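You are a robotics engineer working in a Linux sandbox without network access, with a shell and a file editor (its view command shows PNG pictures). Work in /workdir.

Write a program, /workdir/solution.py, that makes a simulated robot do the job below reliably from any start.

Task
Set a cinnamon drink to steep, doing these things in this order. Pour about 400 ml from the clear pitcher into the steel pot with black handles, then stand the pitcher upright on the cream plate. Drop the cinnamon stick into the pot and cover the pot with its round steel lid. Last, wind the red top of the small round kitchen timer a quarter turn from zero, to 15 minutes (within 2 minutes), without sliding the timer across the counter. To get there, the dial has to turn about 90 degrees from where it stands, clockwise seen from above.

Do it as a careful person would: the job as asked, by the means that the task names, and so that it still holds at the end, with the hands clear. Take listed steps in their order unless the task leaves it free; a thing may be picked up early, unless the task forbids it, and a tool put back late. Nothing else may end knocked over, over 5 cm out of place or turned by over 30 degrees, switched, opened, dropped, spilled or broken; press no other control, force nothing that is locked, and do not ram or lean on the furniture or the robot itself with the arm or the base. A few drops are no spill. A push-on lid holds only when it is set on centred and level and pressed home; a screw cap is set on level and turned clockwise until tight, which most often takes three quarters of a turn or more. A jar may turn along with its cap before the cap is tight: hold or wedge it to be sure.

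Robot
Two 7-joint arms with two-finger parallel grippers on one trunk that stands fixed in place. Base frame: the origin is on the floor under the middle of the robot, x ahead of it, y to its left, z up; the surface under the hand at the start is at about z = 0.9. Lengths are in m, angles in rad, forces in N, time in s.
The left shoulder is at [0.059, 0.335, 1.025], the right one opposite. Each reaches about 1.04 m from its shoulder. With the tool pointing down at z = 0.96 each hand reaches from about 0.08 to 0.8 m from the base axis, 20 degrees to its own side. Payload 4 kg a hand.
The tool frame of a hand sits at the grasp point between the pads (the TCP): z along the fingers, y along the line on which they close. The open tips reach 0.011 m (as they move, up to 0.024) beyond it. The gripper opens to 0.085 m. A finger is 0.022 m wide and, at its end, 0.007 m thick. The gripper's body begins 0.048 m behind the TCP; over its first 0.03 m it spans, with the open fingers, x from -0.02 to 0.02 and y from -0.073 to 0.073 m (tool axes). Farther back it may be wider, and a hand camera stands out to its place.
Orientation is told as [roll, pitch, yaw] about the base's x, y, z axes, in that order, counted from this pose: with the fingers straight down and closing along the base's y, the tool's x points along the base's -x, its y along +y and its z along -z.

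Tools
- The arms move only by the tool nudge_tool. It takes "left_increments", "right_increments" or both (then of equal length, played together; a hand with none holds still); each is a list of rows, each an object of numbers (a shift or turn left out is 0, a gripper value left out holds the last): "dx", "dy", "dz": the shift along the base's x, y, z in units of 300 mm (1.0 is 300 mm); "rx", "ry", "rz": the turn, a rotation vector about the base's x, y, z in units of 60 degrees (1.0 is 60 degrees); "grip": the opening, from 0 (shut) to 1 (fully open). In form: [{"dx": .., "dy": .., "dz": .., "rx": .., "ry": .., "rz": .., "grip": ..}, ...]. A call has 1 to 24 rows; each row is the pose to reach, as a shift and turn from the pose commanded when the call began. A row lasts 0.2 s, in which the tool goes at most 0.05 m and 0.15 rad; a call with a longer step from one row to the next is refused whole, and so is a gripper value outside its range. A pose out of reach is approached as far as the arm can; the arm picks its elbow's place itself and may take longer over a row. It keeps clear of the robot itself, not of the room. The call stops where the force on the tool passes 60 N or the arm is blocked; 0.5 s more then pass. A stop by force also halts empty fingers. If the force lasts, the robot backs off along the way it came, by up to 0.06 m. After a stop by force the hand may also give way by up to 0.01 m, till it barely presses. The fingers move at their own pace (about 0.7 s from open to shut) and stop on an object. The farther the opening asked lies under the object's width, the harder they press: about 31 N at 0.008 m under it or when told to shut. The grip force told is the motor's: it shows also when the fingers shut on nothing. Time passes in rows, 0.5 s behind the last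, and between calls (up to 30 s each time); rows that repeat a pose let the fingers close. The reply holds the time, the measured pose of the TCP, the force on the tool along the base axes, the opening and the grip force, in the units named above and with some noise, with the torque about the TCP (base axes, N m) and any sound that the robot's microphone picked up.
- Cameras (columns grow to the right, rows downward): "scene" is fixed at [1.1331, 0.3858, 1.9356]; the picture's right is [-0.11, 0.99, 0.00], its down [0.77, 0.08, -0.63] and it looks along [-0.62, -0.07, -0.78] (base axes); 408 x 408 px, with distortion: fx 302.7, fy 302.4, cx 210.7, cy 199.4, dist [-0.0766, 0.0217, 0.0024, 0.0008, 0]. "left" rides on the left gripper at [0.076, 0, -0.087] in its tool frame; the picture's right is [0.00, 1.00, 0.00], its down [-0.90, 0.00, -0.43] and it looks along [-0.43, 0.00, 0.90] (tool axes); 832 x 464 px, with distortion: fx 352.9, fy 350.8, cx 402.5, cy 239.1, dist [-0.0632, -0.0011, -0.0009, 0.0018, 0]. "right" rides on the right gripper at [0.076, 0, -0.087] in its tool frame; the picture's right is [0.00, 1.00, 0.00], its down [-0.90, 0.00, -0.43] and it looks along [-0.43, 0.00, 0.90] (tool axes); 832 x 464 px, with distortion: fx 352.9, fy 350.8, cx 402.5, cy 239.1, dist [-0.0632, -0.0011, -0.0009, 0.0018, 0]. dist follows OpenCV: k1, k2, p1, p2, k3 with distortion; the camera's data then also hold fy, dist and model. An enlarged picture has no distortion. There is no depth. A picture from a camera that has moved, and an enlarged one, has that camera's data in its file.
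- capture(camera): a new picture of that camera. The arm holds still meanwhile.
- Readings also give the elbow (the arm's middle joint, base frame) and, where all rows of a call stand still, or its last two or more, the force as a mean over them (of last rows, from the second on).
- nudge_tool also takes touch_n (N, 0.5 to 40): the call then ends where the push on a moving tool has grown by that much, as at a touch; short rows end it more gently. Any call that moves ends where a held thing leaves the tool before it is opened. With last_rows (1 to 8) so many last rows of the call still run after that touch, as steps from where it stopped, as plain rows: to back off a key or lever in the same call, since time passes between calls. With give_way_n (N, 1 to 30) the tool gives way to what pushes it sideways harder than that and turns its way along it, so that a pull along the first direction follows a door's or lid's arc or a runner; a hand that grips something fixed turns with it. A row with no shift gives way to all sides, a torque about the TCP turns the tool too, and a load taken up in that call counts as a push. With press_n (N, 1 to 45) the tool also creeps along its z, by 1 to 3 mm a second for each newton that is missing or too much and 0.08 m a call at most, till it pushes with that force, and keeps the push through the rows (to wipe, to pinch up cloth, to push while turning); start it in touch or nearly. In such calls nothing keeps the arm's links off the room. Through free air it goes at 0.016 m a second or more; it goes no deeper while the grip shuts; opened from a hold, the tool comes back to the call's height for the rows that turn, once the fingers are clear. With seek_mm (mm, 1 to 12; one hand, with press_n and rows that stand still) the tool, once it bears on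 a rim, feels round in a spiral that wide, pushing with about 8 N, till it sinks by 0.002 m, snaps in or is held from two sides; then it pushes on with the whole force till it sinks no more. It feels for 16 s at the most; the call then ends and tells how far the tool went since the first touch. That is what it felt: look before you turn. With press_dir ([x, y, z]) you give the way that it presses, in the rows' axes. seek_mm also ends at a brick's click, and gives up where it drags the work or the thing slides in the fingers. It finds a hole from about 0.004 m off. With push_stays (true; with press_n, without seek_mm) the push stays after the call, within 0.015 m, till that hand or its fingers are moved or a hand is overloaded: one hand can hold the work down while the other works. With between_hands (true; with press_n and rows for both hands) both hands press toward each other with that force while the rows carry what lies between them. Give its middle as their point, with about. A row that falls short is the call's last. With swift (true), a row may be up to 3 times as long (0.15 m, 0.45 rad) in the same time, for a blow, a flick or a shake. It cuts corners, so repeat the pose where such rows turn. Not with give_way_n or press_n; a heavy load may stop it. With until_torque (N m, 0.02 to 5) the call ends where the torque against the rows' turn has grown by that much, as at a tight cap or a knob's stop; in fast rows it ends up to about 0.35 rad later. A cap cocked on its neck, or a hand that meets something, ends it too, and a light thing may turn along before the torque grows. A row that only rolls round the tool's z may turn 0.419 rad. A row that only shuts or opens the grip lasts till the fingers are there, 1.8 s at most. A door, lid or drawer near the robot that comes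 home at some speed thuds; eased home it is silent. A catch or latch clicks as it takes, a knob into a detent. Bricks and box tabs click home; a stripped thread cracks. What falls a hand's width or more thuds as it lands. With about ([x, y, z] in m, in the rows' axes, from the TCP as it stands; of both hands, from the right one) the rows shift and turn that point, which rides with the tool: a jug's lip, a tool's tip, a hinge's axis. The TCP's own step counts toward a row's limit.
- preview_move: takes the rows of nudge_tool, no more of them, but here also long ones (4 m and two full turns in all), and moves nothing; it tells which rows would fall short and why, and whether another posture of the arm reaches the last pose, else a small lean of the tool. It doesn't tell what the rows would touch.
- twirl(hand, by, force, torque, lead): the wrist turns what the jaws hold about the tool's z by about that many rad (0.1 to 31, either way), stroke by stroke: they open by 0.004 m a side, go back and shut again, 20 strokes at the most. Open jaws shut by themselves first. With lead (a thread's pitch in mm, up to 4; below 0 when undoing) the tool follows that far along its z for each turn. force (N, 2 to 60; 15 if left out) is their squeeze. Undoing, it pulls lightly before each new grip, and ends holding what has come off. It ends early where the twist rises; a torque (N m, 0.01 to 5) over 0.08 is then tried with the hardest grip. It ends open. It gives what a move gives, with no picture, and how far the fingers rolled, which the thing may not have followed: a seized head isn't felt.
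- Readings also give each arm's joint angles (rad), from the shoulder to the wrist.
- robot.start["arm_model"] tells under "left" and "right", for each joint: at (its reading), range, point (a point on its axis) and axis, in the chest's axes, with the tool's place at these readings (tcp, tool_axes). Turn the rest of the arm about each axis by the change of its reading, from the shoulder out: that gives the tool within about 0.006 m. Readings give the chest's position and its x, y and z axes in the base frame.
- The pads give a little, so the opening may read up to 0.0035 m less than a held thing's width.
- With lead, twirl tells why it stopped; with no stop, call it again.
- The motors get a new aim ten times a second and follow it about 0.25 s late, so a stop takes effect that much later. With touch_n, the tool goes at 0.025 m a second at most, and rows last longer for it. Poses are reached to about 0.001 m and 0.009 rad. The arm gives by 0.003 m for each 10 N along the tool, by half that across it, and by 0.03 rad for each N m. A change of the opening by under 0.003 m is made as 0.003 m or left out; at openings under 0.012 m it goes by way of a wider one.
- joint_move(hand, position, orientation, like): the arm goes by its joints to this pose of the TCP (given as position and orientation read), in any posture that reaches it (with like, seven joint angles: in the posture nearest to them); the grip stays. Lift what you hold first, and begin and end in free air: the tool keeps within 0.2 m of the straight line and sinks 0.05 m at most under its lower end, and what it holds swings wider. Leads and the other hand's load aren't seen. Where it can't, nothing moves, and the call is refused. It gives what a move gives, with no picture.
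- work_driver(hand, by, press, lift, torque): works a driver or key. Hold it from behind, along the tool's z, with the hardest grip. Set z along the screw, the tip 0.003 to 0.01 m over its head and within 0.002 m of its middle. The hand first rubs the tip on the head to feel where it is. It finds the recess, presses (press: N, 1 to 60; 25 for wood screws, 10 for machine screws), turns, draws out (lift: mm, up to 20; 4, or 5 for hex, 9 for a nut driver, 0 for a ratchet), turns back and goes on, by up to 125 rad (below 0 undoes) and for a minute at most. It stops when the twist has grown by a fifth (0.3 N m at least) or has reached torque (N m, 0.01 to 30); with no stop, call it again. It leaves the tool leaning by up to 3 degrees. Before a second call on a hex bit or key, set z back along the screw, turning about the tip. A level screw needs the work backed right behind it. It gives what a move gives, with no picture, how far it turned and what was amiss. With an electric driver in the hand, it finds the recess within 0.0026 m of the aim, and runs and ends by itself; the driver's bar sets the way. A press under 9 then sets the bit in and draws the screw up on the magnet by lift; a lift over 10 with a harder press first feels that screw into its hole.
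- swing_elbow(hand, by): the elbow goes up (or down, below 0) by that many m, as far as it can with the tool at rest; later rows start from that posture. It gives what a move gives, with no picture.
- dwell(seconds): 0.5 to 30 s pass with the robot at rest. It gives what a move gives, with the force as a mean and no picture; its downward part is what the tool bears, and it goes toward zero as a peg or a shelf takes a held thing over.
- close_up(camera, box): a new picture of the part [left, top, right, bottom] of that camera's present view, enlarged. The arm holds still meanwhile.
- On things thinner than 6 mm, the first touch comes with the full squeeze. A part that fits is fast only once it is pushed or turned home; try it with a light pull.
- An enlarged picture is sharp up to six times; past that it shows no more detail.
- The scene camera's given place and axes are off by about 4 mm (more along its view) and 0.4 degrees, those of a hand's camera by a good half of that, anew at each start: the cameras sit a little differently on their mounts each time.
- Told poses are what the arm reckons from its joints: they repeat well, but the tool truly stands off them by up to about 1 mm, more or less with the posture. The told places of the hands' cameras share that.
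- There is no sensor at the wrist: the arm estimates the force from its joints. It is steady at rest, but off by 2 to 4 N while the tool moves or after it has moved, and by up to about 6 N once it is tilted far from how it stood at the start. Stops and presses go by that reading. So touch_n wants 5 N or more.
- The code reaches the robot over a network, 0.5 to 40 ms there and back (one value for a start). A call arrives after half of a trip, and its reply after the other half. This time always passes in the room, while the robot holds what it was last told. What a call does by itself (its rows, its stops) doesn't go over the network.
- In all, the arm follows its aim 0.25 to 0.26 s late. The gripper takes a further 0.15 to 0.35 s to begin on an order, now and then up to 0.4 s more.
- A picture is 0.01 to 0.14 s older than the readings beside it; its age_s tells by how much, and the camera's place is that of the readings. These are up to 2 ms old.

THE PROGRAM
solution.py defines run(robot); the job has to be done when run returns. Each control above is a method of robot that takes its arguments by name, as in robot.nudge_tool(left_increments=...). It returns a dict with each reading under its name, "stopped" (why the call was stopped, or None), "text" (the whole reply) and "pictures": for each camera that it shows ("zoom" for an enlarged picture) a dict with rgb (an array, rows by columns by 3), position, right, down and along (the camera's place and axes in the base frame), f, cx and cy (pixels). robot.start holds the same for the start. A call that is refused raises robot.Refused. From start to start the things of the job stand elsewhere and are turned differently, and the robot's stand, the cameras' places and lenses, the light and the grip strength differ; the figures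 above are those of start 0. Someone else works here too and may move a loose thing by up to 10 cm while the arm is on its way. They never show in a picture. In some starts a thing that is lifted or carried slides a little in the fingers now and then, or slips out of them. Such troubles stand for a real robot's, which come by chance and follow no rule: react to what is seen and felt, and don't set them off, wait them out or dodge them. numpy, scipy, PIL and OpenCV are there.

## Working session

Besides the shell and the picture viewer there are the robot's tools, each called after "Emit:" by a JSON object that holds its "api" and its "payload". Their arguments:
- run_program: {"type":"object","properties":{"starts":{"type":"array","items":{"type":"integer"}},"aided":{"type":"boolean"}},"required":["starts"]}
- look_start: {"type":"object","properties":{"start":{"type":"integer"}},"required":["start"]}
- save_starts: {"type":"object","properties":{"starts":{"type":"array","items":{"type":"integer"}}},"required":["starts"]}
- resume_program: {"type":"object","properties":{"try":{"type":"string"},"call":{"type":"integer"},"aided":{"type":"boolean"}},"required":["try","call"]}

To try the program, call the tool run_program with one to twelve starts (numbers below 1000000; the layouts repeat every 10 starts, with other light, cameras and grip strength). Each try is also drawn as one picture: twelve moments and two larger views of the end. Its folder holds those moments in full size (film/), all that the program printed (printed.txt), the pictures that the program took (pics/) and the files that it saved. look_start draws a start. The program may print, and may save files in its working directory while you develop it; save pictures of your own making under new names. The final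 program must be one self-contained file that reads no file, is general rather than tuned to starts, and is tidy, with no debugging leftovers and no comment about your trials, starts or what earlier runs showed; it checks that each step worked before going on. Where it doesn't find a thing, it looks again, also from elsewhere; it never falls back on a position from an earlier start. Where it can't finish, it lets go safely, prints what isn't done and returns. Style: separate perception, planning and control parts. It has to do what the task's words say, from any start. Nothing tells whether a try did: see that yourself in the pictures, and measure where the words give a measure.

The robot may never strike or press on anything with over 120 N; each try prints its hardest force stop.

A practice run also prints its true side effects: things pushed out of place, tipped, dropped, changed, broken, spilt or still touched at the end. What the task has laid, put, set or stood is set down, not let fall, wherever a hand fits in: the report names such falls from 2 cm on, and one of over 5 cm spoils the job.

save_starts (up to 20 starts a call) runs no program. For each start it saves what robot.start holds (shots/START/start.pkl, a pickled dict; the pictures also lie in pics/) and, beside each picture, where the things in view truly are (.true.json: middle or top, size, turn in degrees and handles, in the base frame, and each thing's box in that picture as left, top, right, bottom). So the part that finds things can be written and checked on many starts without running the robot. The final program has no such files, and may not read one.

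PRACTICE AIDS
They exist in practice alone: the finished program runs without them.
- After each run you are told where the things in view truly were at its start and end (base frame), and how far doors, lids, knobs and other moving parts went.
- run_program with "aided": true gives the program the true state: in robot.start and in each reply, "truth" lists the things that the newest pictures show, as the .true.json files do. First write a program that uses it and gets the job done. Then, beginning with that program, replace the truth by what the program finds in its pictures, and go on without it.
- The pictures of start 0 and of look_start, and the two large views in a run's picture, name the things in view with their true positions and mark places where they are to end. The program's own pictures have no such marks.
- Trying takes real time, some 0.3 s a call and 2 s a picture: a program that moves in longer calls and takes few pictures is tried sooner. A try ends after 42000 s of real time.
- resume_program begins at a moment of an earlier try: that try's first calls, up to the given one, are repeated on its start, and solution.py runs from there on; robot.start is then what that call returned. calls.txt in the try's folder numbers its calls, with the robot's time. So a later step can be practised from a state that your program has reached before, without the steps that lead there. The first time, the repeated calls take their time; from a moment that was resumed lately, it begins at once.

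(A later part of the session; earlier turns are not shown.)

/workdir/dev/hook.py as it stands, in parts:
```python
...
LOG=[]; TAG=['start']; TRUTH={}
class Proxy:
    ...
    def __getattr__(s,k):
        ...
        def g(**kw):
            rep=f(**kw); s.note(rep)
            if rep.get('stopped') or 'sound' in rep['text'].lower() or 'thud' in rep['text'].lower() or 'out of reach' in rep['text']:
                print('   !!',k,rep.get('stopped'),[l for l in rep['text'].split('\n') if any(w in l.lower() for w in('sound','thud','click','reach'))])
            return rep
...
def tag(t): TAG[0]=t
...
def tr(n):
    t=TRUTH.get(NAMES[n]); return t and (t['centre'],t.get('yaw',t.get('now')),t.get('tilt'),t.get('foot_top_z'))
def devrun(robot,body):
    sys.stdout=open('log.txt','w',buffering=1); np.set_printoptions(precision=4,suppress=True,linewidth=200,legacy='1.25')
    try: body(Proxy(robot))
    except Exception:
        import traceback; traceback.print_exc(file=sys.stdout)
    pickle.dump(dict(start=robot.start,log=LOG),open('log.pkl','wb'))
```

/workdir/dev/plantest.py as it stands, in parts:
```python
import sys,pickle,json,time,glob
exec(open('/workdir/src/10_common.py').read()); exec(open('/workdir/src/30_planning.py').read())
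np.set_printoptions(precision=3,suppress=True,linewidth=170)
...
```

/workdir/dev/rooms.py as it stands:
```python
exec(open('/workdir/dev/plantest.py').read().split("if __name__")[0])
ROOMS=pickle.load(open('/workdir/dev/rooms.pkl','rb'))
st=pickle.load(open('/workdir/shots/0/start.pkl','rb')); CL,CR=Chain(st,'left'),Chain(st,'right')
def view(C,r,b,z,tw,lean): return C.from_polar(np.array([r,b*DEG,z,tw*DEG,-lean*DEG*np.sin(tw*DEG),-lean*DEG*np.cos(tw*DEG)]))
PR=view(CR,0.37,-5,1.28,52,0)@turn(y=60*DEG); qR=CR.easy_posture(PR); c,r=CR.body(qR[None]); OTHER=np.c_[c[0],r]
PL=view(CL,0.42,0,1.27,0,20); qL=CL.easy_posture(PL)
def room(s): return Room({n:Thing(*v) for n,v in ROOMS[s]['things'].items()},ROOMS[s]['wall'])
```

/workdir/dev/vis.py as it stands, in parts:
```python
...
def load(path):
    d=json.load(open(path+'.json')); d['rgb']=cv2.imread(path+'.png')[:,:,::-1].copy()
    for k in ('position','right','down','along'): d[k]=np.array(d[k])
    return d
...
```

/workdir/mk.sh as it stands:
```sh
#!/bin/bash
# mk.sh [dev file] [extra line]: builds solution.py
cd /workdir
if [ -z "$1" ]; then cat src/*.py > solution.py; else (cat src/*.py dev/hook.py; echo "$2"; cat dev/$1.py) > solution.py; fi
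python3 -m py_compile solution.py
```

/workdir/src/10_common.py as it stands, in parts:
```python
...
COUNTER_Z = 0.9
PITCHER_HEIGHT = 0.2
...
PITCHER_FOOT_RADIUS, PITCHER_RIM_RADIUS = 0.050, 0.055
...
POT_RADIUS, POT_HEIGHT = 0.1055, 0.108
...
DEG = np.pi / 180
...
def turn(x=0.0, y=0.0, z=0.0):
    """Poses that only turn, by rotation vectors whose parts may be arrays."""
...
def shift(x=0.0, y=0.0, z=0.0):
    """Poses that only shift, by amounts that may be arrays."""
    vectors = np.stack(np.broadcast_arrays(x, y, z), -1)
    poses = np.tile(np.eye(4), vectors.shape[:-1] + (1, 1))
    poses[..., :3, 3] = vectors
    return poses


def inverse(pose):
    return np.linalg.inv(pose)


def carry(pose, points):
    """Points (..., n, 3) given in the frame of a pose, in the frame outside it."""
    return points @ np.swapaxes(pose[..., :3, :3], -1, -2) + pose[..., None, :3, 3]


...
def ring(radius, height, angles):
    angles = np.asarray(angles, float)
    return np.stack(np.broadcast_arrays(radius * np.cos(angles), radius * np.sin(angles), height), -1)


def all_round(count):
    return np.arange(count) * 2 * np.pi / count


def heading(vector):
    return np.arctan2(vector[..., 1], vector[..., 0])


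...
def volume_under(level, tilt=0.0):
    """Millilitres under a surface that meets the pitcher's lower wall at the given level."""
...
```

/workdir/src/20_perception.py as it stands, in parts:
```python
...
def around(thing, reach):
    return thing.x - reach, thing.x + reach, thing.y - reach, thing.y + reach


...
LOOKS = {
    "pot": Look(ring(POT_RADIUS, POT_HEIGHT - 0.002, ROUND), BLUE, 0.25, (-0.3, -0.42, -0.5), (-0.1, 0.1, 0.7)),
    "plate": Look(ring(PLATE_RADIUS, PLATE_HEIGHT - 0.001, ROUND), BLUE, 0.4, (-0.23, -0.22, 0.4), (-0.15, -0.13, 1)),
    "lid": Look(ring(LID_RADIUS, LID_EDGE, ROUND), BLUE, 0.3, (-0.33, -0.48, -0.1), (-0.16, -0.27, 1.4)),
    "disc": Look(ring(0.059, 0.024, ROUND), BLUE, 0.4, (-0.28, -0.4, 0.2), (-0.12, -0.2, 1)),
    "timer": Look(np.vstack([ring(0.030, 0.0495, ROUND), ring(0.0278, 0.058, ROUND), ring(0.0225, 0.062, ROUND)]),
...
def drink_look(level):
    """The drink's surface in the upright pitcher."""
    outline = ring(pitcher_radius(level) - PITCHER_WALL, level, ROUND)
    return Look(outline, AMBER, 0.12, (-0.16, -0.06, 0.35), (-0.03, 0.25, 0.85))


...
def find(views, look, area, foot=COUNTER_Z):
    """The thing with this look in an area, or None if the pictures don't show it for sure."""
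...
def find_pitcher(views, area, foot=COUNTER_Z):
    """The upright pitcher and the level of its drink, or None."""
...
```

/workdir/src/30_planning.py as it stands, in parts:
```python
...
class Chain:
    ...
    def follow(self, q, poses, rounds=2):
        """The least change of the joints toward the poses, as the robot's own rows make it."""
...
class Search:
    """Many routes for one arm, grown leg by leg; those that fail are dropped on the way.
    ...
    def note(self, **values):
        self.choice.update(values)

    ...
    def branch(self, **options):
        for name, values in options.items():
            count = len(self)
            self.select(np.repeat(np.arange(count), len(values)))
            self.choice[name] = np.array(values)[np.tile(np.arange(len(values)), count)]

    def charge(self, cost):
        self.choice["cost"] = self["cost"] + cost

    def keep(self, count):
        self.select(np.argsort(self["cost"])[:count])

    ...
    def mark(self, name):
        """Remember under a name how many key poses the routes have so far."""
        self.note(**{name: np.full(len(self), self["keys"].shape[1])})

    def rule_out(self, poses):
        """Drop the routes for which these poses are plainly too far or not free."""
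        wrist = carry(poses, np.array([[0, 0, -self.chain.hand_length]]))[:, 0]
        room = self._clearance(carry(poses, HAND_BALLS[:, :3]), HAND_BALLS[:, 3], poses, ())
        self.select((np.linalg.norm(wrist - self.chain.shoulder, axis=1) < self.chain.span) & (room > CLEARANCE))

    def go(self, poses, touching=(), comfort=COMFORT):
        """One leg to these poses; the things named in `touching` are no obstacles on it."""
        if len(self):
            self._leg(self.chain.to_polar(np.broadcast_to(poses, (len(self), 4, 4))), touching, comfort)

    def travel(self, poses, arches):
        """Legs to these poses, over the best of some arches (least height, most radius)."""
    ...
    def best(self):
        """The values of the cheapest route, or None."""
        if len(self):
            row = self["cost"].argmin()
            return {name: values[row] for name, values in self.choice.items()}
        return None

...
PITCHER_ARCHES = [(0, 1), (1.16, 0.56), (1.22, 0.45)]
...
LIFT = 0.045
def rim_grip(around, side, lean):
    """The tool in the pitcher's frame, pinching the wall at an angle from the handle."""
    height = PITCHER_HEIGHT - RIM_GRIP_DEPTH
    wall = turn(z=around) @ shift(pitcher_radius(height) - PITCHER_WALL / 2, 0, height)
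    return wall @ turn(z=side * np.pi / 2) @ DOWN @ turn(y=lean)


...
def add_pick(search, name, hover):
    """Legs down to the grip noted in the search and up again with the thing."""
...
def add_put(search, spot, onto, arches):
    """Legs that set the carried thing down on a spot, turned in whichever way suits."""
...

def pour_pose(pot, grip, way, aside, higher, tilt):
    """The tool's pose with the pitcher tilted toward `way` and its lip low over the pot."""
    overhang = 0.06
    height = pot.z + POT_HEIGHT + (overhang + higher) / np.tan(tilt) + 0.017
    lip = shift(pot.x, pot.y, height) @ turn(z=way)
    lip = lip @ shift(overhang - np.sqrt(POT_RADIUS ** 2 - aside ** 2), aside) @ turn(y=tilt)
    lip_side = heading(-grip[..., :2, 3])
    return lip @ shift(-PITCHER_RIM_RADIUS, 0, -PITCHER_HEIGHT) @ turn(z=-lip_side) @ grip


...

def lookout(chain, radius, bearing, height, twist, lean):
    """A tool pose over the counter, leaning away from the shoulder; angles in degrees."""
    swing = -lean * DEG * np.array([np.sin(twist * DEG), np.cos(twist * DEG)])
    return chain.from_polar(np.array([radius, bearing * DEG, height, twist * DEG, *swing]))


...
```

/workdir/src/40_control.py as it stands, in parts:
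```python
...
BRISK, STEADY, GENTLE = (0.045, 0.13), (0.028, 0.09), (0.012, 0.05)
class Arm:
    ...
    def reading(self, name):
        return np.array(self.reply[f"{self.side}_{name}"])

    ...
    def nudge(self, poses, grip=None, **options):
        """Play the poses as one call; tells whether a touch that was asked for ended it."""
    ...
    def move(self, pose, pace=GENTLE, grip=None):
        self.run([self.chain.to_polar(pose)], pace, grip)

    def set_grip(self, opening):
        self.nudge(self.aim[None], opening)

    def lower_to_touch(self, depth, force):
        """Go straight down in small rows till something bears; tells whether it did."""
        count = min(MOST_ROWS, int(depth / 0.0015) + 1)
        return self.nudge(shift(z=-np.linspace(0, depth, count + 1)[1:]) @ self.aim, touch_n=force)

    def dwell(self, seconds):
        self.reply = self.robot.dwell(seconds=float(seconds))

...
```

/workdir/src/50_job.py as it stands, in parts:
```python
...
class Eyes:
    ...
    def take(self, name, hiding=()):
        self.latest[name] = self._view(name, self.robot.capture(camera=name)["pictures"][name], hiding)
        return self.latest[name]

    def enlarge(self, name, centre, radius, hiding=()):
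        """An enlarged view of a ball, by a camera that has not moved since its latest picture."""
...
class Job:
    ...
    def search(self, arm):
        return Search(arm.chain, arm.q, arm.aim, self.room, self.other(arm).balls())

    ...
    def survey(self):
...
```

```bash
cd /workdir; python3 - <<'E'
s=open('src/30_planning.py').read()
a=s.index('def pour_pose'); b=s.index('def lookout')
new='''POT_CREST = np.vstack([ring(POT_RADIUS, POT_HEIGHT, all_round(48)),
                       *([[end * 0.143, across, 0.1] for across in (-0.03, 0, 0.03)] for end in (-1, 1))])
OVERHANG, POUR_GAP = 0.045, 0.007


def pour_pose(pot, way, aside, lip_side, tilt):
    """The pitcher's pose when tilted toward `way`, with its lip as low over the pot as it can be."""
    spot = shift(pot.x, pot.y) @ turn(z=way) @ shift(OVERHANG - np.sqrt(POT_RADIUS ** 2 - aside ** 2), aside)
    ahead, across, height = np.moveaxis(carry(inverse(spot) @ pot.pose, POT_CREST), -1, 0)
    sine, cosine = np.sin(tilt)[..., None], np.cos(tilt)[..., None]
    bulge = PITCHER_RIM_RADIUS - np.sqrt((PITCHER_RIM_RADIUS ** 2 - across ** 2).clip(0))
    over_pot = height + (POUR_GAP - bulge - ahead * cosine) / sine
    over_counter = COUNTER_Z + POUR_GAP + PITCHER_HEIGHT * cosine
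    beneath = (ahead < 0) & (np.abs(across) < PITCHER_RIM_RADIUS)
    lip = shift(z=np.maximum(beneath * over_pot, over_counter).max(-1)) @ spot @ turn(y=tilt)
    return lip @ shift(-PITCHER_RIM_RADIUS, 0, -PITCHER_HEIGHT) @ turn(z=-lip_side)


def add_pour(search, first_tilt, last_tilt):
    """Legs that bring the pitcher to the pot and tilt it as far as the pour may need."""
    def pose(tilt, higher=0.0):
        lip_side = heading(-search["grip"][:, :2, 3])
        pitcher = pour_pose(search.room.things["pot"], search["way"], search["aside"], lip_side, tilt)
        return shift(z=higher) @ pitcher @ search["grip"]

    if not len(search):
        return
    search.branch(way=all_round(36), aside=(-0.05, -0.025, 0.0, 0.025, 0.05))
    search.charge(400 * search["aside"] ** 2)
    for tilt in (first_tilt, last_tilt):
        search.rule_out(pose(tilt, 0.012))
    search.charge(40 * (pose(last_tilt) @ inverse(search["grip"]))[:, 2, 3] - 40)
    search.branch(entry=[(-0.1, 0, 0.02), (-0.03, 0.13, 0.02), (-0.03, -0.13, 0.02), (0.05, 0, 0.06)])
    facing = turn(z=search["way"])
    search.note(gate=facing @ shift(*search["entry"].T) @ inverse(facing) @ pose(first_tilt))
    search.rule_out(search["gate"])
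    search.travel(search["gate"], PITCHER_ARCHES)
    search.go(pose(first_tilt, 0.012), comfort=0.025)
    search.mark("at_pot")
    for tilt in np.linspace(first_tilt, last_tilt, 4)[1:]:
        search.go(pose(tilt), ("pot", "counter"), 0.025)


'''
open('src/30_planning.py','w').write(s[:a]+new+s[b:])
E
cat > /tmp/f.py <<'E'
exec(open('/workdir/dev/rooms.py').read())
t0=47*DEG;t1=76*DEG
for s in [0,1,2,4,5,6,7,8,9]:
  for lean in (0,):
    R=room(s); t=time.time()
    S=Search(CL,qL,PL,R,OTHER); S.branch(around=np.r_[-110:-39:17.5,40:111:17.5]*DEG,side=(-1,1),lean=[lean*DEG])
    S.note(grip=rim_grip(S['around'],S['side'],S['lean'])); add_pick(S,'pitcher',0.07); n=len(S)
    S.keep(12); add_pour(S,t0,t1); b=S.best()
    print(s,lean,n,len(S),None if b is None else (round(b['cost'],2),b['around']/DEG,b['side'],round(b['way']/DEG),b['aside'],b['entry']),sorted(set(zip((S['way']/DEG).round().tolist(),S['aside'].tolist())))[:12] if len(S)<60 else '','%.1f'%(time.time()-t))
E
python3 /tmp/f.py
```

```text
Traceback (most recent call last):
  File "/tmp/f.py", line 5, in <module>
    R=room(s); t=time.time()
  File "<string>", line 7, in room
KeyError: 0
```

```bash
cd /workdir; python3 -c "
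import pickle
R=pickle.load(open('dev/rooms.pkl','rb')); print(R.keys())"; sed -i 's/for s in \[0,1,2,4,5,6,7,8,9\]/for s in [10,1,2,4,5,6,17,8,9]/' /tmp/f.py; python3 /tmp/f.py
```

```text
dict_keys([1, 10, 12, 16, 17, 18, 2, 4, 5, 6, 8, 9])
10 0 18 49 (np.float64(2.2), np.float64(-110.0), np.int64(1), 150, np.float64(0.0), array([-0.03,  0.13,  0.02])) [(140.0, 0.025), (140.0, 0.05), (150.0, 0.0), (150.0, 0.025), (150.0, 0.05), (160.0, 0.025), (160.0, 0.05), (170.0, 0.05), (320.0, -0.05)] 1.8
1 0 20 1086 (np.float64(2.06), np.float64(40.0), np.int64(1), 160, np.float64(0.0), array([-0.1 ,  0.  ,  0.02]))  18.8
2 0 20 380 (np.float64(2.17), np.float64(-110.0), np.int64(1), 140, np.float64(0.0), array([-0.1 ,  0.  ,  0.02]))  10.6
4 0 19 8 (np.float64(2.79), np.float64(-92.5), np.int64(1), 160, np.float64(0.025), array([-0.03,  0.13,  0.02])) [(160.0, 0.025), (160.0, 0.05)] 0.5
5 0 20 199 (np.float64(2.21), np.float64(-110.0), np.int64(1), 140, np.float64(0.0), array([-0.03,  0.13,  0.02]))  2.5
6 0 18 1235 (np.float64(2.1), np.float64(57.5), np.int64(1), 120, np.float64(0.0), array([-0.1 ,  0.  ,  0.02]))  19.9
17 0 18 1288 (np.float64(2.04), np.float64(-110.0), np.int64(1), 160, np.float64(0.0), array([-0.1 ,  0.  ,  0.02]))  20.2
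8 0 20 0 None [] 0.2
9 0 20 5 (np.float64(3.27), np.float64(-92.5), np.int64(1), 160, np.float64(0.05), array([-0.03,  0.13,  0.02])) [(160.0, 0.05)] 0.4
```

```bash
cd /workdir; cat > /tmp/w.py <<'E'
exec(open('/workdir/src/10_common.py').read())
T=np.arange(30,88,0.5); KEEP=np.array([volume_under(0.2,t*DEG) for t in T])
def sim(rows,k=0.676,V=875):
    ts=np.arange(len(rows))*0.2; V0=V; mq=0
    for t in np.arange(0,ts[-1],0.01):
        th=np.interp(t,ts,rows); ex=V-np.interp(th,T,KEEP)
        A=np.pi*0.05**2/np.cos(min(th,63)*DEG)*1e6*0.95
        if ex>0: q=k*1e6*(ex/A)**2; V-=q*0.01; mq=max(mq,q)
    return V0-V,mq
for w,hold in ((4.5,0.6),(8,0.6),(16,0.6),(16,2.6)):
    for peak in (72,74,76,78,80):
        rows=list(np.linspace(47,57,5))+list(np.linspace(57,peak,int((peak-57)/w/0.2)+1)[1:])+[peak]*round(hold/0.2)+list(np.linspace(peak,47,7)[1:])
        print(w,hold,peak,np.round(sim(rows)),np.round(sim(rows,1.3)))
E
python3 /tmp/w.py
```

```text
4.5 0.6 72 [303. 148.] [360. 159.]
4.5 0.6 74 [368. 152.] [426. 160.]
4.5 0.6 76 [434. 146.] [492. 153.]
4.5 0.6 78 [495. 147.] [553. 155.]
4.5 0.6 80 [552. 148.] [610. 156.]
8 0.6 72 [278. 227.] [341. 266.]
8 0.6 74 [339. 245.] [406. 275.]
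8 0.6 76 [399. 256.] [469. 279.]
8 0.6 78 [462. 243.] [532. 263.]
8 0.6 80 [518. 246.] [589. 267.]
16 0.6 72 [251. 349.] [320. 483.]
16 0.6 74 [311. 381.] [385. 487.]
16 0.6 76 [364. 442.] [444. 549.]
16 0.6 78 [424. 443.] [506. 517.]
16 0.6 80 [481. 430.] [564. 490.]
16 2.6 72 [368. 349.] [412. 483.]
16 2.6 74 [433. 381.] [478. 487.]
16 2.6 76 [494. 442.] [541. 549.]
16 2.6 78 [553. 443.] [601. 517.]
16 2.6 80 [609. 430.] [656. 490.]
```

```bash
cd /workdir; python3 - <<'E'
s=open('dev/hook.py').read()
s=s.replace("rep=f(**kw); s.note(rep)","t0=time.time(); rep=f(**kw); s.note(rep); REAL.append((k,rep.get('clock'),round(time.time()-t0,1),TAG[0]))")
s=s.replace("LOG=[];","REAL=[]; LOG=[];").replace("dict(start=robot.start,log=LOG)","dict(start=robot.start,log=LOG,real=REAL)")
s+='''import os
def variant(name):
    for k in range(100):
        try: os.close(os.open(f'/tmp/variant_{name}_{k}',os.O_CREAT|os.O_EXCL)); return k
        except FileExistsError: pass
'''
open('dev/hook.py','w').write(s)
E
cat > dev/x_pour2.py <<'E'
VARS=[(o,w,p,0,0) for o in (0.03,0.05,0.08) for w,p in ((4.5,73),(8,74),(16,75))]+[(0.05,16,71.5,2,0),(0.045,8,74,0,0.05),(0.018,8,74,0,0)]
def body(robot):
    global OVERHANG
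    k=variant('p2')%12; OVERHANG,rate,peak,hold,aside=VARS[k]; print('variant',k,VARS[k])
    J=Job(robot); J.survey(); L=J.left; E=J.eyes; R=J.room
    print(R.things['pot'],R.things['pitcher'],J.level)
    t0=46*DEG
    S=J.search(L); S.branch(around=[57.5*DEG],side=(1,),lean=[0])
    S.note(grip=rim_grip(S['around'],S['side'],S['lean'])); add_pick(S,'pitcher',0.07); b=S.best()
    L.run(b['keys'][1:b['over']],grip=0.03); tag('hover'); v=E.take('left'); old=R.things['pitcher']
    th=find([v],drink_look(J.level),around(old,0.2)); print('hover',th,old,tr('pitcher')); th.yaw=old.yaw; R.things['pitcher']=th
    G=th.pose@b['grip']; L.move(shift(z=0.07)@G); L.move(G); L.set_grip(0); print('closed',L.opening,L.reading('grip_force'))
    tag('closed'); E.take('left')
    L.move(shift(z=LIFT)@G)
    def shots(t,wait=0):
        tag(t)
        if wait: L.dwell(wait)
        c=(L.aim@inverse(b['grip'])@shift(z=0.1))[:3,3]
        E.enlarge('right',c,0.15); E.enlarge('scene',c,0.15); E.take('left')
        print(t,L.reply['clock'],'op',L.opening,'F',L.reading('contact_force'),'T',L.reading('ft_torque'),'tooltilt %.1f'%(np.arccos((L.pose@inverse(b['grip']))[2,2])/DEG),tr('pitcher'))
    shots('up0')
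    new=find([E.latest['left']],LOOKS['pot'],around(R.things['pot'],0.2)); print('pot',new,tr('pot'))
    pt=tr('pot')[0]; R.things['pot'].x,R.things['pot'].y=pt[:2]
    S=J.search(L); S.hold('pitcher',b['grip']); ob=S.branch
    def br(**kw):
        if 'way' in kw: kw=dict(way=np.array([110,120,130,140])*DEG,aside=[aside])
        ob(**kw)
    S.branch=br; add_pour(S,t0,77*DEG); r=S.best(); print('pour',r['cost'],r['way']/DEG,r['aside'],r['entry'])
    tag('carry'); L.run(r['keys'][1:r['at_pot']],STEADY); shots('pot')
    ls=heading(-b['grip'][:2,3])
    def pp(t): return shift(z=np.interp(t,[t0,56*DEG],[0.012,0]))@pour_pose(R.things['pot'],r['way'],r['aside'],ls,t)@b['grip']
    up=np.r_[np.array([47,49.5,52.5,56]),np.linspace(56,peak,int((peak-56)/rate/0.2)+2)[1:],[peak]*int(hold/0.2)]*DEG
    print('rows',len(up),'lip z',[round((pp(t*DEG)@inverse(b['grip'])@turn(z=ls)@shift(0.055,0,0.2))[2,3],4) for t in (57,65,73)])
    tag('pour'); L.nudge(pp(up)); shots('peak')
    tag('back'); L.nudge(pp(np.interp([0.1,0.3,0.5,0.68,0.84,0.95,1],[0,1],[peak*DEG,t0]))); shots('back')
    S=J.search(L); S.hold('pitcher',b['grip']); p=R.things['plate']; add_put(S,(p.x,p.y,0.904),'plate',PITCHER_ARCHES); r2=S.best()
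    tag('carry2')
    if r2 is None:
        L.run(r['keys'][:r['at_pot']][::-1],STEADY); S=J.search(L); S.hold('pitcher',b['grip']); add_put(S,(p.x,p.y,0.904),'plate',PITCHER_ARCHES); r2=S.best()
    r=r2; L.run(r['keys'][1:r['over_spot']],STEADY); shots('plate',1); L.move(shift(z=0.012)@r['put']); print(L.lower_to_touch(0.025,7),L.pose[2,3]-r['put'][2,3])
    L.set_grip(0.03); L.move(shift(z=0.07)@L.aim); shots('clear',2)
    views=[E.latest['left'],E.enlarge('scene',np.array([p.x,p.y,0.97]),0.12),E.enlarge('right',np.array([p.x,p.y,0.97]),0.12)]
    f=find_pitcher(views,around(p,0.1),0.905); print('after',f,f and volume_under(J.level)-volume_under(f[1]))
    J.travel(L,lookout(L.chain,0.33,40,1.36,0,25)); tag('spill'); E.take('left'); pot=R.things['pot']; E.enlarge('scene',np.array([pot.x,pot.y,0.93]),0.33); E.enlarge('right',np.array([pot.x,pot.y,0.93]),0.3)
def run(robot): devrun(robot,body)
E
./mk.sh x_pour2; cat > /tmp/f.py <<'E'
exec(open('/workdir/dev/rooms.py').read())
for OVERHANG,aside in ((0.018,0),(0.03,0),(0.08,0),(0.045,0.05)):
    R=room(6)
    S=Search(CL,qL,PL,R,OTHER); S.branch(around=[57.5*DEG],side=(1,),lean=[0])
    S.note(grip=rim_grip(S['around'],S['side'],S['lean'])); add_pick(S,'pitcher',0.07); ob=S.branch
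    def br(**kw):
        if 'way' in kw: kw=dict(way=np.array([110,120,130,140])*DEG,aside=[aside])
        ob(**kw)
    S.branch=br; add_pour(S,46*DEG,77*DEG); b=S.best(); print(b and (b['cost'],b['way']/DEG))
    if b:
        ls=heading(-b['grip'][:2,3]); P=pour_pose(R.things['pot'],b['way'],b['aside'],ls,np.array([46,57,65,73])*DEG)@turn(z=ls)@shift(.055,0,.2); print(P[:,2,3])
        A=Search(CL,b['q'],shift(z=0.012)@pour_pose(R.things['pot'],b['way'],b['aside'],ls,np.array(46*DEG))@b['grip'],R,OTHER); A.hold('pitcher',b['grip']); p=R.things['plate']; add_put(A,(p.x,p.y,0.904),'plate',PITCHER_ARCHES); print(len(A))
E
python3 /tmp/f.py
```

```text
(np.float64(2.067007851611726), np.float64(110.0))
[1.066 1.046 1.035 1.025]
0
(np.float64(2.0964329531253783), np.float64(119.99999999999999))
[1.069 1.047 1.034 1.024]
0
(np.float64(2.478451016304913), np.float64(119.99999999999999))
[1.117 1.079 1.057 1.04 ]
0
(np.float64(3.270249589998968), np.float64(130.0))
[1.097 1.067 1.05  1.035]
0
```

```bash
cd /workdir; python3 - <<'E'
s=open('dev/x_pour2.py').read()
s=s.replace("way=np.array([110,120,130,140])*DEG","way=np.array([130,140,150])*DEG")
s=s.replace("""    S=J.search(L); S.hold('pitcher',b['grip']); p=R.things['plate']; add_put(S,(p.x,p.y,0.904),'plate',PITCHER_ARCHES); r2=S.best()
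    tag('carry2')
""","""    tag('carry2'); L.run([r['keys'][r['at_pot']-2]],STEADY)
    S=J.search(L); S.hold('pitcher',b['grip']); p=R.things['plate']; add_put(S,(p.x,p.y,0.904),'plate',PITCHER_ARCHES); r2=S.best()
""").replace("L.run(r['keys'][:r['at_pot']][::-1],STEADY)","L.run(r['keys'][:r['at_pot']-2][::-1],STEADY)")
open('dev/x_pour2.py','w').write(s)
s=open('/tmp/f.py').read()
s=s.replace("[110,120,130,140]","[130,140,150]").replace("A=Search(CL,b['q'],shift(z=0.012)@pour_pose(R.things['pot'],b['way'],b['aside'],ls,np.array(46*DEG))@b['grip'],R,OTHER)","A=Search(CL,CL.follow(b['q'][None],b['gate'],30)[0][0],b['gate'],R,OTHER)")
open('/tmp/f.py','w').write(s)
E
python3 /tmp/f.py; ./mk.sh x_pour2; rm -f /tmp/variant_*
```

```text
(np.float64(2.1935901874336676), np.float64(130.0))
[1.046 1.028 1.024 1.021]
10
(np.float64(2.60972844621446), np.float64(130.0))
[1.047 1.036 1.03  1.024]
10
(np.float64(2.5007145361536978), np.float64(140.0))
[1.094 1.068 1.053 1.039]
13
(np.float64(3.270375293261258), np.float64(130.0))
[1.097 1.067 1.05  1.035]
12
```

Emit:
{"api": "run_program", "payload": {"starts": [26,36,46,56,66,76,86,96,106,116,126,136], "aided": true}}

```text
start 26: the program ran to its end; ended at 64 s after 22 calls; force stops 0; side effects: none; picture: runs/016_start26/film.png
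truly, at the start (base frame, m): plastic pitcher middle [0.349, 0.115, 1.0], turned -2.0 degrees; steel pot middle [0.547, 0.451, 0.954], turned 98.0 degrees; plastic plate middle [0.58, 0.152, 0.909], turned 100.0 degrees; cinnamon stick middle [0.29, -0.01, 0.905], turned 157.0 degrees; steel pot lid middle [0.666, -0.17, 0.919], turned 2.0 degrees; dial middle [0.323, -0.162, 0.948], turned to 0.0 degrees (shut 0.0, open 355.0); kitchen timer middle [0.323, -0.162, 0.917], turned -52.0 degrees
truly, at the end (base frame, m): plastic pitcher middle [0.349, 0.115, 1.0], turned -2.0 degrees; steel pot middle [0.547, 0.451, 0.954], turned 98.0 degrees; plastic plate middle [0.58, 0.152, 0.909], turned 100.0 degrees; cinnamon stick middle [0.29, -0.01, 0.905], turned 157.0 degrees; steel pot lid middle [0.666, -0.17, 0.919], turned 2.0 degrees; dial middle [0.323, -0.162, 0.948], turned to 0.0 degrees (shut 0.0, open 355.0); kitchen timer middle [0.323, -0.162, 0.917], turned -52.0 degrees
truly, parts that move: dial turns from 0 (shut) to 355 (open) degrees: 0 at the start, 0 to 0 on the way, 0 at the end

start 36: the program ran to its end; ended at 64 s after 22 calls; force stops 0; side effects: none; picture: runs/016_start36/film.png
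truly, at the start (base frame, m): plastic pitcher middle [0.349, 0.115, 1.0], turned -2.0 degrees; steel pot middle [0.547, 0.451, 0.954], turned 98.0 degrees; plastic plate middle [0.58, 0.152, 0.909], turned 100.0 degrees; cinnamon stick middle [0.29, -0.01, 0.905], turned 156.0 degrees; steel pot lid middle [0.666, -0.17, 0.919], turned 2.0 degrees; dial middle [0.323, -0.162, 0.948], turned to 0.0 degrees (shut 0.0, open 355.0); kitchen timer middle [0.323, -0.162, 0.917], turned -52.0 degrees
truly, at the end (base frame, m): plastic pitcher middle [0.349, 0.115, 1.0], turned -2.0 degrees; steel pot middle [0.547, 0.451, 0.954], turned 98.0 degrees; plastic plate middle [0.58, 0.152, 0.909], turned 100.0 degrees; cinnamon stick middle [0.29, -0.01, 0.905], turned 156.0 degrees; steel pot lid middle [0.666, -0.17, 0.919], turned 2.0 degrees; dial middle [0.323, -0.162, 0.948], turned to 0.0 degrees (shut 0.0, open 355.0); kitchen timer middle [0.323, -0.162, 0.917], turned -52.0 degrees
truly, parts that move: dial turns from 0 (shut) to 355 (open) degrees: 0 at the start, 0 to 0 on the way, 0 at the end

start 46: the program ran to its end; ended at 116 s after 65 calls; force stops 0; side effects: none; picture: runs/016_start46/film.png
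truly, at the start (base frame, m): plastic pitcher middle [0.349, 0.115, 1.0], turned -2.0 degrees; steel pot middle [0.547, 0.451, 0.954], turned 98.0 degrees; plastic plate middle [0.58, 0.152, 0.909], turned 100.0 degrees; cinnamon stick middle [0.29, -0.01, 0.905], turned 156.0 degrees; steel pot lid middle [0.666, -0.17, 0.919], turned 2.0 degrees; dial middle [0.323, -0.162, 0.948], turned to 0.0 degrees (shut 0.0, open 355.0); kitchen timer middle [0.323, -0.162, 0.917], turned -52.0 degrees
truly, at the end (base frame, m): plastic pitcher middle [0.563, 0.137, 1.005], turned 30.0 degrees; steel pot middle [0.547, 0.451, 0.954], turned 98.0 degrees; plastic plate middle [0.58, 0.152, 0.909], turned 100.0 degrees; cinnamon stick middle [0.29, -0.01, 0.905], turned 156.0 degrees; steel pot lid middle [0.666, -0.17, 0.919], turned 2.0 degrees; dial middle [0.323, -0.162, 0.948], turned to 0.0 degrees (shut 0.0, open 355.0); kitchen timer middle [0.323, -0.162, 0.917], turned -52.0 degrees
truly, parts that move: dial turns from 0 (shut) to 355 (open) degrees: 0 at the start, 0 to 0 on the way, 0 at the end

start 56: the program ran to its end; ended at 117 s after 66 calls; force stops 0; side effects: none; picture: runs/016_start56/film.png
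truly, at the start (base frame, m): plastic pitcher middle [0.349, 0.115, 1.0], turned -2.0 degrees; steel pot middle [0.547, 0.451, 0.954], turned 98.0 degrees; plastic plate middle [0.58, 0.152, 0.909], turned 100.0 degrees; cinnamon stick middle [0.29, -0.01, 0.905], turned 156.0 degrees; steel pot lid middle [0.666, -0.17, 0.919], turned 2.0 degrees; dial middle [0.323, -0.162, 0.948], turned to 0.0 degrees (shut 0.0, open 355.0); kitchen timer middle [0.323, -0.162, 0.917], turned -52.0 degrees
truly, at the end (base frame, m): plastic pitcher middle [0.558, 0.144, 1.005], turned 10.0 degrees; steel pot middle [0.547, 0.451, 0.954], turned 98.0 degrees; plastic plate middle [0.58, 0.152, 0.909], turned 100.0 degrees; cinnamon stick middle [0.29, -0.01, 0.905], turned 156.0 degrees; steel pot lid middle [0.666, -0.17, 0.919], turned 2.0 degrees; dial middle [0.323, -0.162, 0.948], turned to 0.0 degrees (shut 0.0, open 355.0); kitchen timer middle [0.323, -0.162, 0.917], turned -52.0 degrees
truly, parts that move: dial turns from 0 (shut) to 355 (open) degrees: 0 at the start, 0 to 0 on the way, 0 at the end

start 66: the program ran to its end; ended at 114 s after 66 calls; force stops 0; side effects: none; picture: runs/016_start66/film.png
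truly, at the start (base frame, m): plastic pitcher middle [0.349, 0.115, 1.0], turned -2.0 degrees; steel pot middle [0.547, 0.451, 0.954], turned 98.0 degrees; plastic plate middle [0.58, 0.152, 0.909], turned 100.0 degrees; cinnamon stick middle [0.29, -0.01, 0.905], turned 156.0 degrees; steel pot lid middle [0.666, -0.17, 0.919], turned 2.0 degrees; dial middle [0.323, -0.162, 0.948], turned to 0.0 degrees (shut 0.0, open 355.0); kitchen timer middle [0.323, -0.162, 0.917], turned -52.0 degrees
truly, at the end (base frame, m): plastic pitcher middle [0.558, 0.143, 1.005], turned 13.0 degrees; steel pot middle [0.547, 0.451, 0.954], turned 98.0 degrees; plastic plate middle [0.58, 0.152, 0.909], turned 100.0 degrees; cinnamon stick middle [0.29, -0.01, 0.905], turned 156.0 degrees; steel pot lid middle [0.666, -0.17, 0.919], turned 2.0 degrees; dial middle [0.323, -0.162, 0.948], turned to 0.0 degrees (shut 0.0, open 355.0); kitchen timer middle [0.323, -0.162, 0.917], turned -52.0 degrees
truly, parts that move: dial turns from 0 (shut) to 355 (open) degrees: 0 at the start, 0 to 0 on the way, 0 at the end

start 76: the program ran to its end; ended at 101 s after 54 calls; force stops 0; side effects: none; picture: runs/016_start76/film.png
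truly, at the start (base frame, m): plastic pitcher middle [0.349, 0.115, 1.0], turned -2.0 degrees; steel pot middle [0.547, 0.451, 0.954], turned 98.0 degrees; plastic plate middle [0.58, 0.152, 0.909], turned 100.0 degrees; cinnamon stick middle [0.29, -0.01, 0.905], turned 157.0 degrees; steel pot lid middle [0.666, -0.17, 0.919], turned 2.0 degrees; dial middle [0.323, -0.162, 0.948], turned to 0.0 degrees (shut 0.0, open 355.0); kitchen timer middle [0.323, -0.162, 0.917], turned -52.0 degrees
truly, at the end (base frame, m): plastic pitcher middle [0.567, 0.133, 1.005], turned 52.0 degrees; steel pot middle [0.547, 0.451, 0.954], turned 98.0 degrees; plastic plate middle [0.58, 0.152, 0.909], turned 100.0 degrees; cinnamon stick middle [0.29, -0.01, 0.905], turned 157.0 degrees; steel pot lid middle [0.666, -0.17, 0.919], turned 2.0 degrees; dial middle [0.323, -0.162, 0.948], turned to 0.0 degrees (shut 0.0, open 355.0); kitchen timer middle [0.323, -0.162, 0.917], turned -52.0 degrees; pitcher lid middle [0.82, 0.29, 0.912], turned -90.0 degrees
truly, parts that move: dial turns from 0 (shut) to 355 (open) degrees: 0 at the start, 0 to 0 on the way, 0 at the end

start 86: the program ran to its end; ended at 110 s after 65 calls; force stops 0; side effects: none; picture: runs/016_start86/film.png
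truly, at the start (base frame, m): plastic pitcher middle [0.349, 0.115, 1.0], turned -2.0 degrees; steel pot middle [0.547, 0.451, 0.954], turned 98.0 degrees; plastic plate middle [0.58, 0.152, 0.909], turned 100.0 degrees; cinnamon stick middle [0.29, -0.01, 0.905], turned 156.0 degrees; steel pot lid middle [0.666, -0.17, 0.919], turned 2.0 degrees; dial middle [0.323, -0.162, 0.948], turned to 0.0 degrees (shut 0.0, open 355.0); kitchen timer middle [0.323, -0.162, 0.917], turned -52.0 degrees
truly, at the end (base frame, m): plastic pitcher middle [0.562, 0.138, 1.005], turned 30.0 degrees; steel pot middle [0.547, 0.451, 0.954], turned 98.0 degrees; plastic plate middle [0.58, 0.152, 0.909], turned 100.0 degrees; cinnamon stick middle [0.29, -0.01, 0.905], turned 156.0 degrees; steel pot lid middle [0.666, -0.17, 0.919], turned 2.0 degrees; dial middle [0.323, -0.162, 0.948], turned to 0.0 degrees (shut 0.0, open 355.0); kitchen timer middle [0.323, -0.162, 0.917], turned -52.0 degrees
truly, parts that move: dial turns from 0 (shut) to 355 (open) degrees: 0 at the start, 0 to 0 on the way, 0 at the end

start 96: the program ran to its end; ended at 112 s after 64 calls; force stops 0; side effects: none; picture: runs/016_start96/film.png
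truly, at the start (base frame, m): plastic pitcher middle [0.349, 0.115, 1.0], turned -2.0 degrees; steel pot middle [0.547, 0.451, 0.954], turned 98.0 degrees; plastic plate middle [0.58, 0.152, 0.909], turned 100.0 degrees; cinnamon stick middle [0.29, -0.01, 0.905], turned 156.0 degrees; steel pot lid middle [0.666, -0.17, 0.919], turned 2.0 degrees; dial middle [0.323, -0.162, 0.948], turned to 0.0 degrees (shut 0.0, open 355.0); kitchen timer middle [0.323, -0.162, 0.917], turned -52.0 degrees
truly, at the end (base frame, m): plastic pitcher middle [0.571, 0.131, 1.005], turned 51.0 degrees; steel pot middle [0.547, 0.451, 0.954], turned 98.0 degrees; plastic plate middle [0.58, 0.152, 0.909], turned 100.0 degrees; cinnamon stick middle [0.29, -0.01, 0.905], turned 156.0 degrees; steel pot lid middle [0.666, -0.17, 0.919], turned 2.0 degrees; dial middle [0.323, -0.162, 0.948], turned to 0.0 degrees (shut 0.0, open 355.0); kitchen timer middle [0.323, -0.162, 0.917], turned -52.0 degrees
truly, parts that move: dial turns from 0 (shut) to 355 (open) degrees: 0 at the start, 0 to 0 on the way, 0 at the end

start 106: the program ran to its end; ended at 111 s after 65 calls; force stops 0; side effects: none; picture: runs/016_start106/film.png
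truly, at the start (base frame, m): plastic pitcher middle [0.349, 0.115, 1.0], turned -2.0 degrees; steel pot middle [0.547, 0.451, 0.954], turned 98.0 degrees; plastic plate middle [0.58, 0.152, 0.909], turned 100.0 degrees; cinnamon stick middle [0.29, -0.01, 0.905], turned 156.0 degrees; steel pot lid middle [0.666, -0.17, 0.919], turned 2.0 degrees; dial middle [0.323, -0.162, 0.948], turned to 0.0 degrees (shut 0.0, open 355.0); kitchen timer middle [0.323, -0.162, 0.917], turned -52.0 degrees
truly, at the end (base frame, m): plastic pitcher middle [0.57, 0.13, 1.005], turned 53.0 degrees; steel pot middle [0.547, 0.451, 0.954], turned 98.0 degrees; plastic plate middle [0.58, 0.152, 0.909], turned 100.0 degrees; cinnamon stick middle [0.29, -0.01, 0.905], turned 156.0 degrees; steel pot lid middle [0.666, -0.17, 0.919], turned 2.0 degrees; dial middle [0.323, -0.162, 0.948], turned to 0.0 degrees (shut 0.0, open 355.0); kitchen timer middle [0.323, -0.162, 0.917], turned -52.0 degrees
truly, parts that move: dial turns from 0 (shut) to 355 (open) degrees: 0 at the start, 0 to 0 on the way, 0 at the end

start 116: the program ran to its end; ended at 65 s after 22 calls; force stops 0; side effects: none; picture: runs/016_start116/film.png
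truly, at the start (base frame, m): plastic pitcher middle [0.349, 0.115, 1.0], turned -2.0 degrees; steel pot middle [0.547, 0.451, 0.954], turned 98.0 degrees; plastic plate middle [0.58, 0.152, 0.909], turned 100.0 degrees; cinnamon stick middle [0.29, -0.01, 0.905], turned 157.0 degrees; steel pot lid middle [0.666, -0.17, 0.919], turned 2.0 degrees; dial middle [0.323, -0.162, 0.948], turned to 0.0 degrees (shut 0.0, open 355.0); kitchen timer middle [0.323, -0.162, 0.917], turned -52.0 degrees
truly, at the end (base frame, m): plastic pitcher middle [0.349, 0.115, 1.0], turned -2.0 degrees; steel pot middle [0.547, 0.451, 0.954], turned 98.0 degrees; plastic plate middle [0.58, 0.152, 0.909], turned 100.0 degrees; cinnamon stick middle [0.29, -0.01, 0.905], turned 157.0 degrees; steel pot lid middle [0.666, -0.17, 0.919], turned 2.0 degrees; dial middle [0.323, -0.162, 0.948], turned to 0.0 degrees (shut 0.0, open 355.0); kitchen timer middle [0.323, -0.162, 0.917], turned -52.0 degrees
truly, parts that move: dial turns from 0 (shut) to 355 (open) degrees: 0 at the start, 0 to 0 on the way, 0 at the end

start 126: the program ran to its end; ended at 115 s after 65 calls; force stops 0; side effects: none; picture: runs/016_start126/film.png
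truly, at the start (base frame, m): plastic pitcher middle [0.349, 0.115, 1.0], turned -2.0 degrees; steel pot middle [0.547, 0.451, 0.954], turned 98.0 degrees; plastic plate middle [0.58, 0.152, 0.909], turned 100.0 degrees; cinnamon stick middle [0.29, -0.01, 0.905], turned 156.0 degrees; steel pot lid middle [0.666, -0.17, 0.919], turned 2.0 degrees; dial middle [0.323, -0.162, 0.948], turned to 0.0 degrees (shut 0.0, open 355.0); kitchen timer middle [0.323, -0.162, 0.917], turned -52.0 degrees
truly, at the end (base frame, m): plastic pitcher middle [0.568, 0.131, 1.005], turned 49.0 degrees; steel pot middle [0.547, 0.451, 0.954], turned 98.0 degrees; plastic plate middle [0.58, 0.152, 0.909], turned 100.0 degrees; cinnamon stick middle [0.29, -0.01, 0.905], turned 156.0 degrees; steel pot lid middle [0.666, -0.17, 0.919], turned 2.0 degrees; dial middle [0.323, -0.162, 0.948], turned to 0.0 degrees (shut 0.0, open 355.0); kitchen timer middle [0.323, -0.162, 0.917], turned -52.0 degrees
truly, parts that move: dial turns from 0 (shut) to 355 (open) degrees: 0 at the start, 0 to 0 on the way, 0 at the end

start 136: the program ran to its end; ended at 113 s after 65 calls; force stops 0; side effects: none; picture: runs/016_start136/film.png
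truly, at the start (base frame, m): plastic pitcher middle [0.349, 0.115, 1.0], turned -2.0 degrees; steel pot middle [0.547, 0.451, 0.954], turned 98.0 degrees; plastic plate middle [0.58, 0.152, 0.909], turned 100.0 degrees; cinnamon stick middle [0.29, -0.01, 0.905], turned 157.0 degrees; steel pot lid middle [0.666, -0.17, 0.919], turned 2.0 degrees; dial middle [0.323, -0.162, 0.948], turned to 0.0 degrees (shut 0.0, open 355.0); kitchen timer middle [0.323, -0.162, 0.917], turned -52.0 degrees
truly, at the end (base frame, m): plastic pitcher middle [0.563, 0.133, 1.005], turned 33.0 degrees; steel pot middle [0.547, 0.451, 0.954], turned 98.0 degrees; plastic plate middle [0.58, 0.152, 0.909], turned 100.0 degrees; cinnamon stick middle [0.29, -0.01, 0.905], turned 157.0 degrees; steel pot lid middle [0.666, -0.17, 0.919], turned 2.0 degrees; dial middle [0.323, -0.162, 0.948], turned to 0.0 degrees (shut 0.0, open 355.0); kitchen timer middle [0.323, -0.162, 0.917], turned -52.0 degrees
truly, parts that move: dial turns from 0 (shut) to 355 (open) degrees: 0 at the start, 0 to 0 on the way, 0 at the end
```

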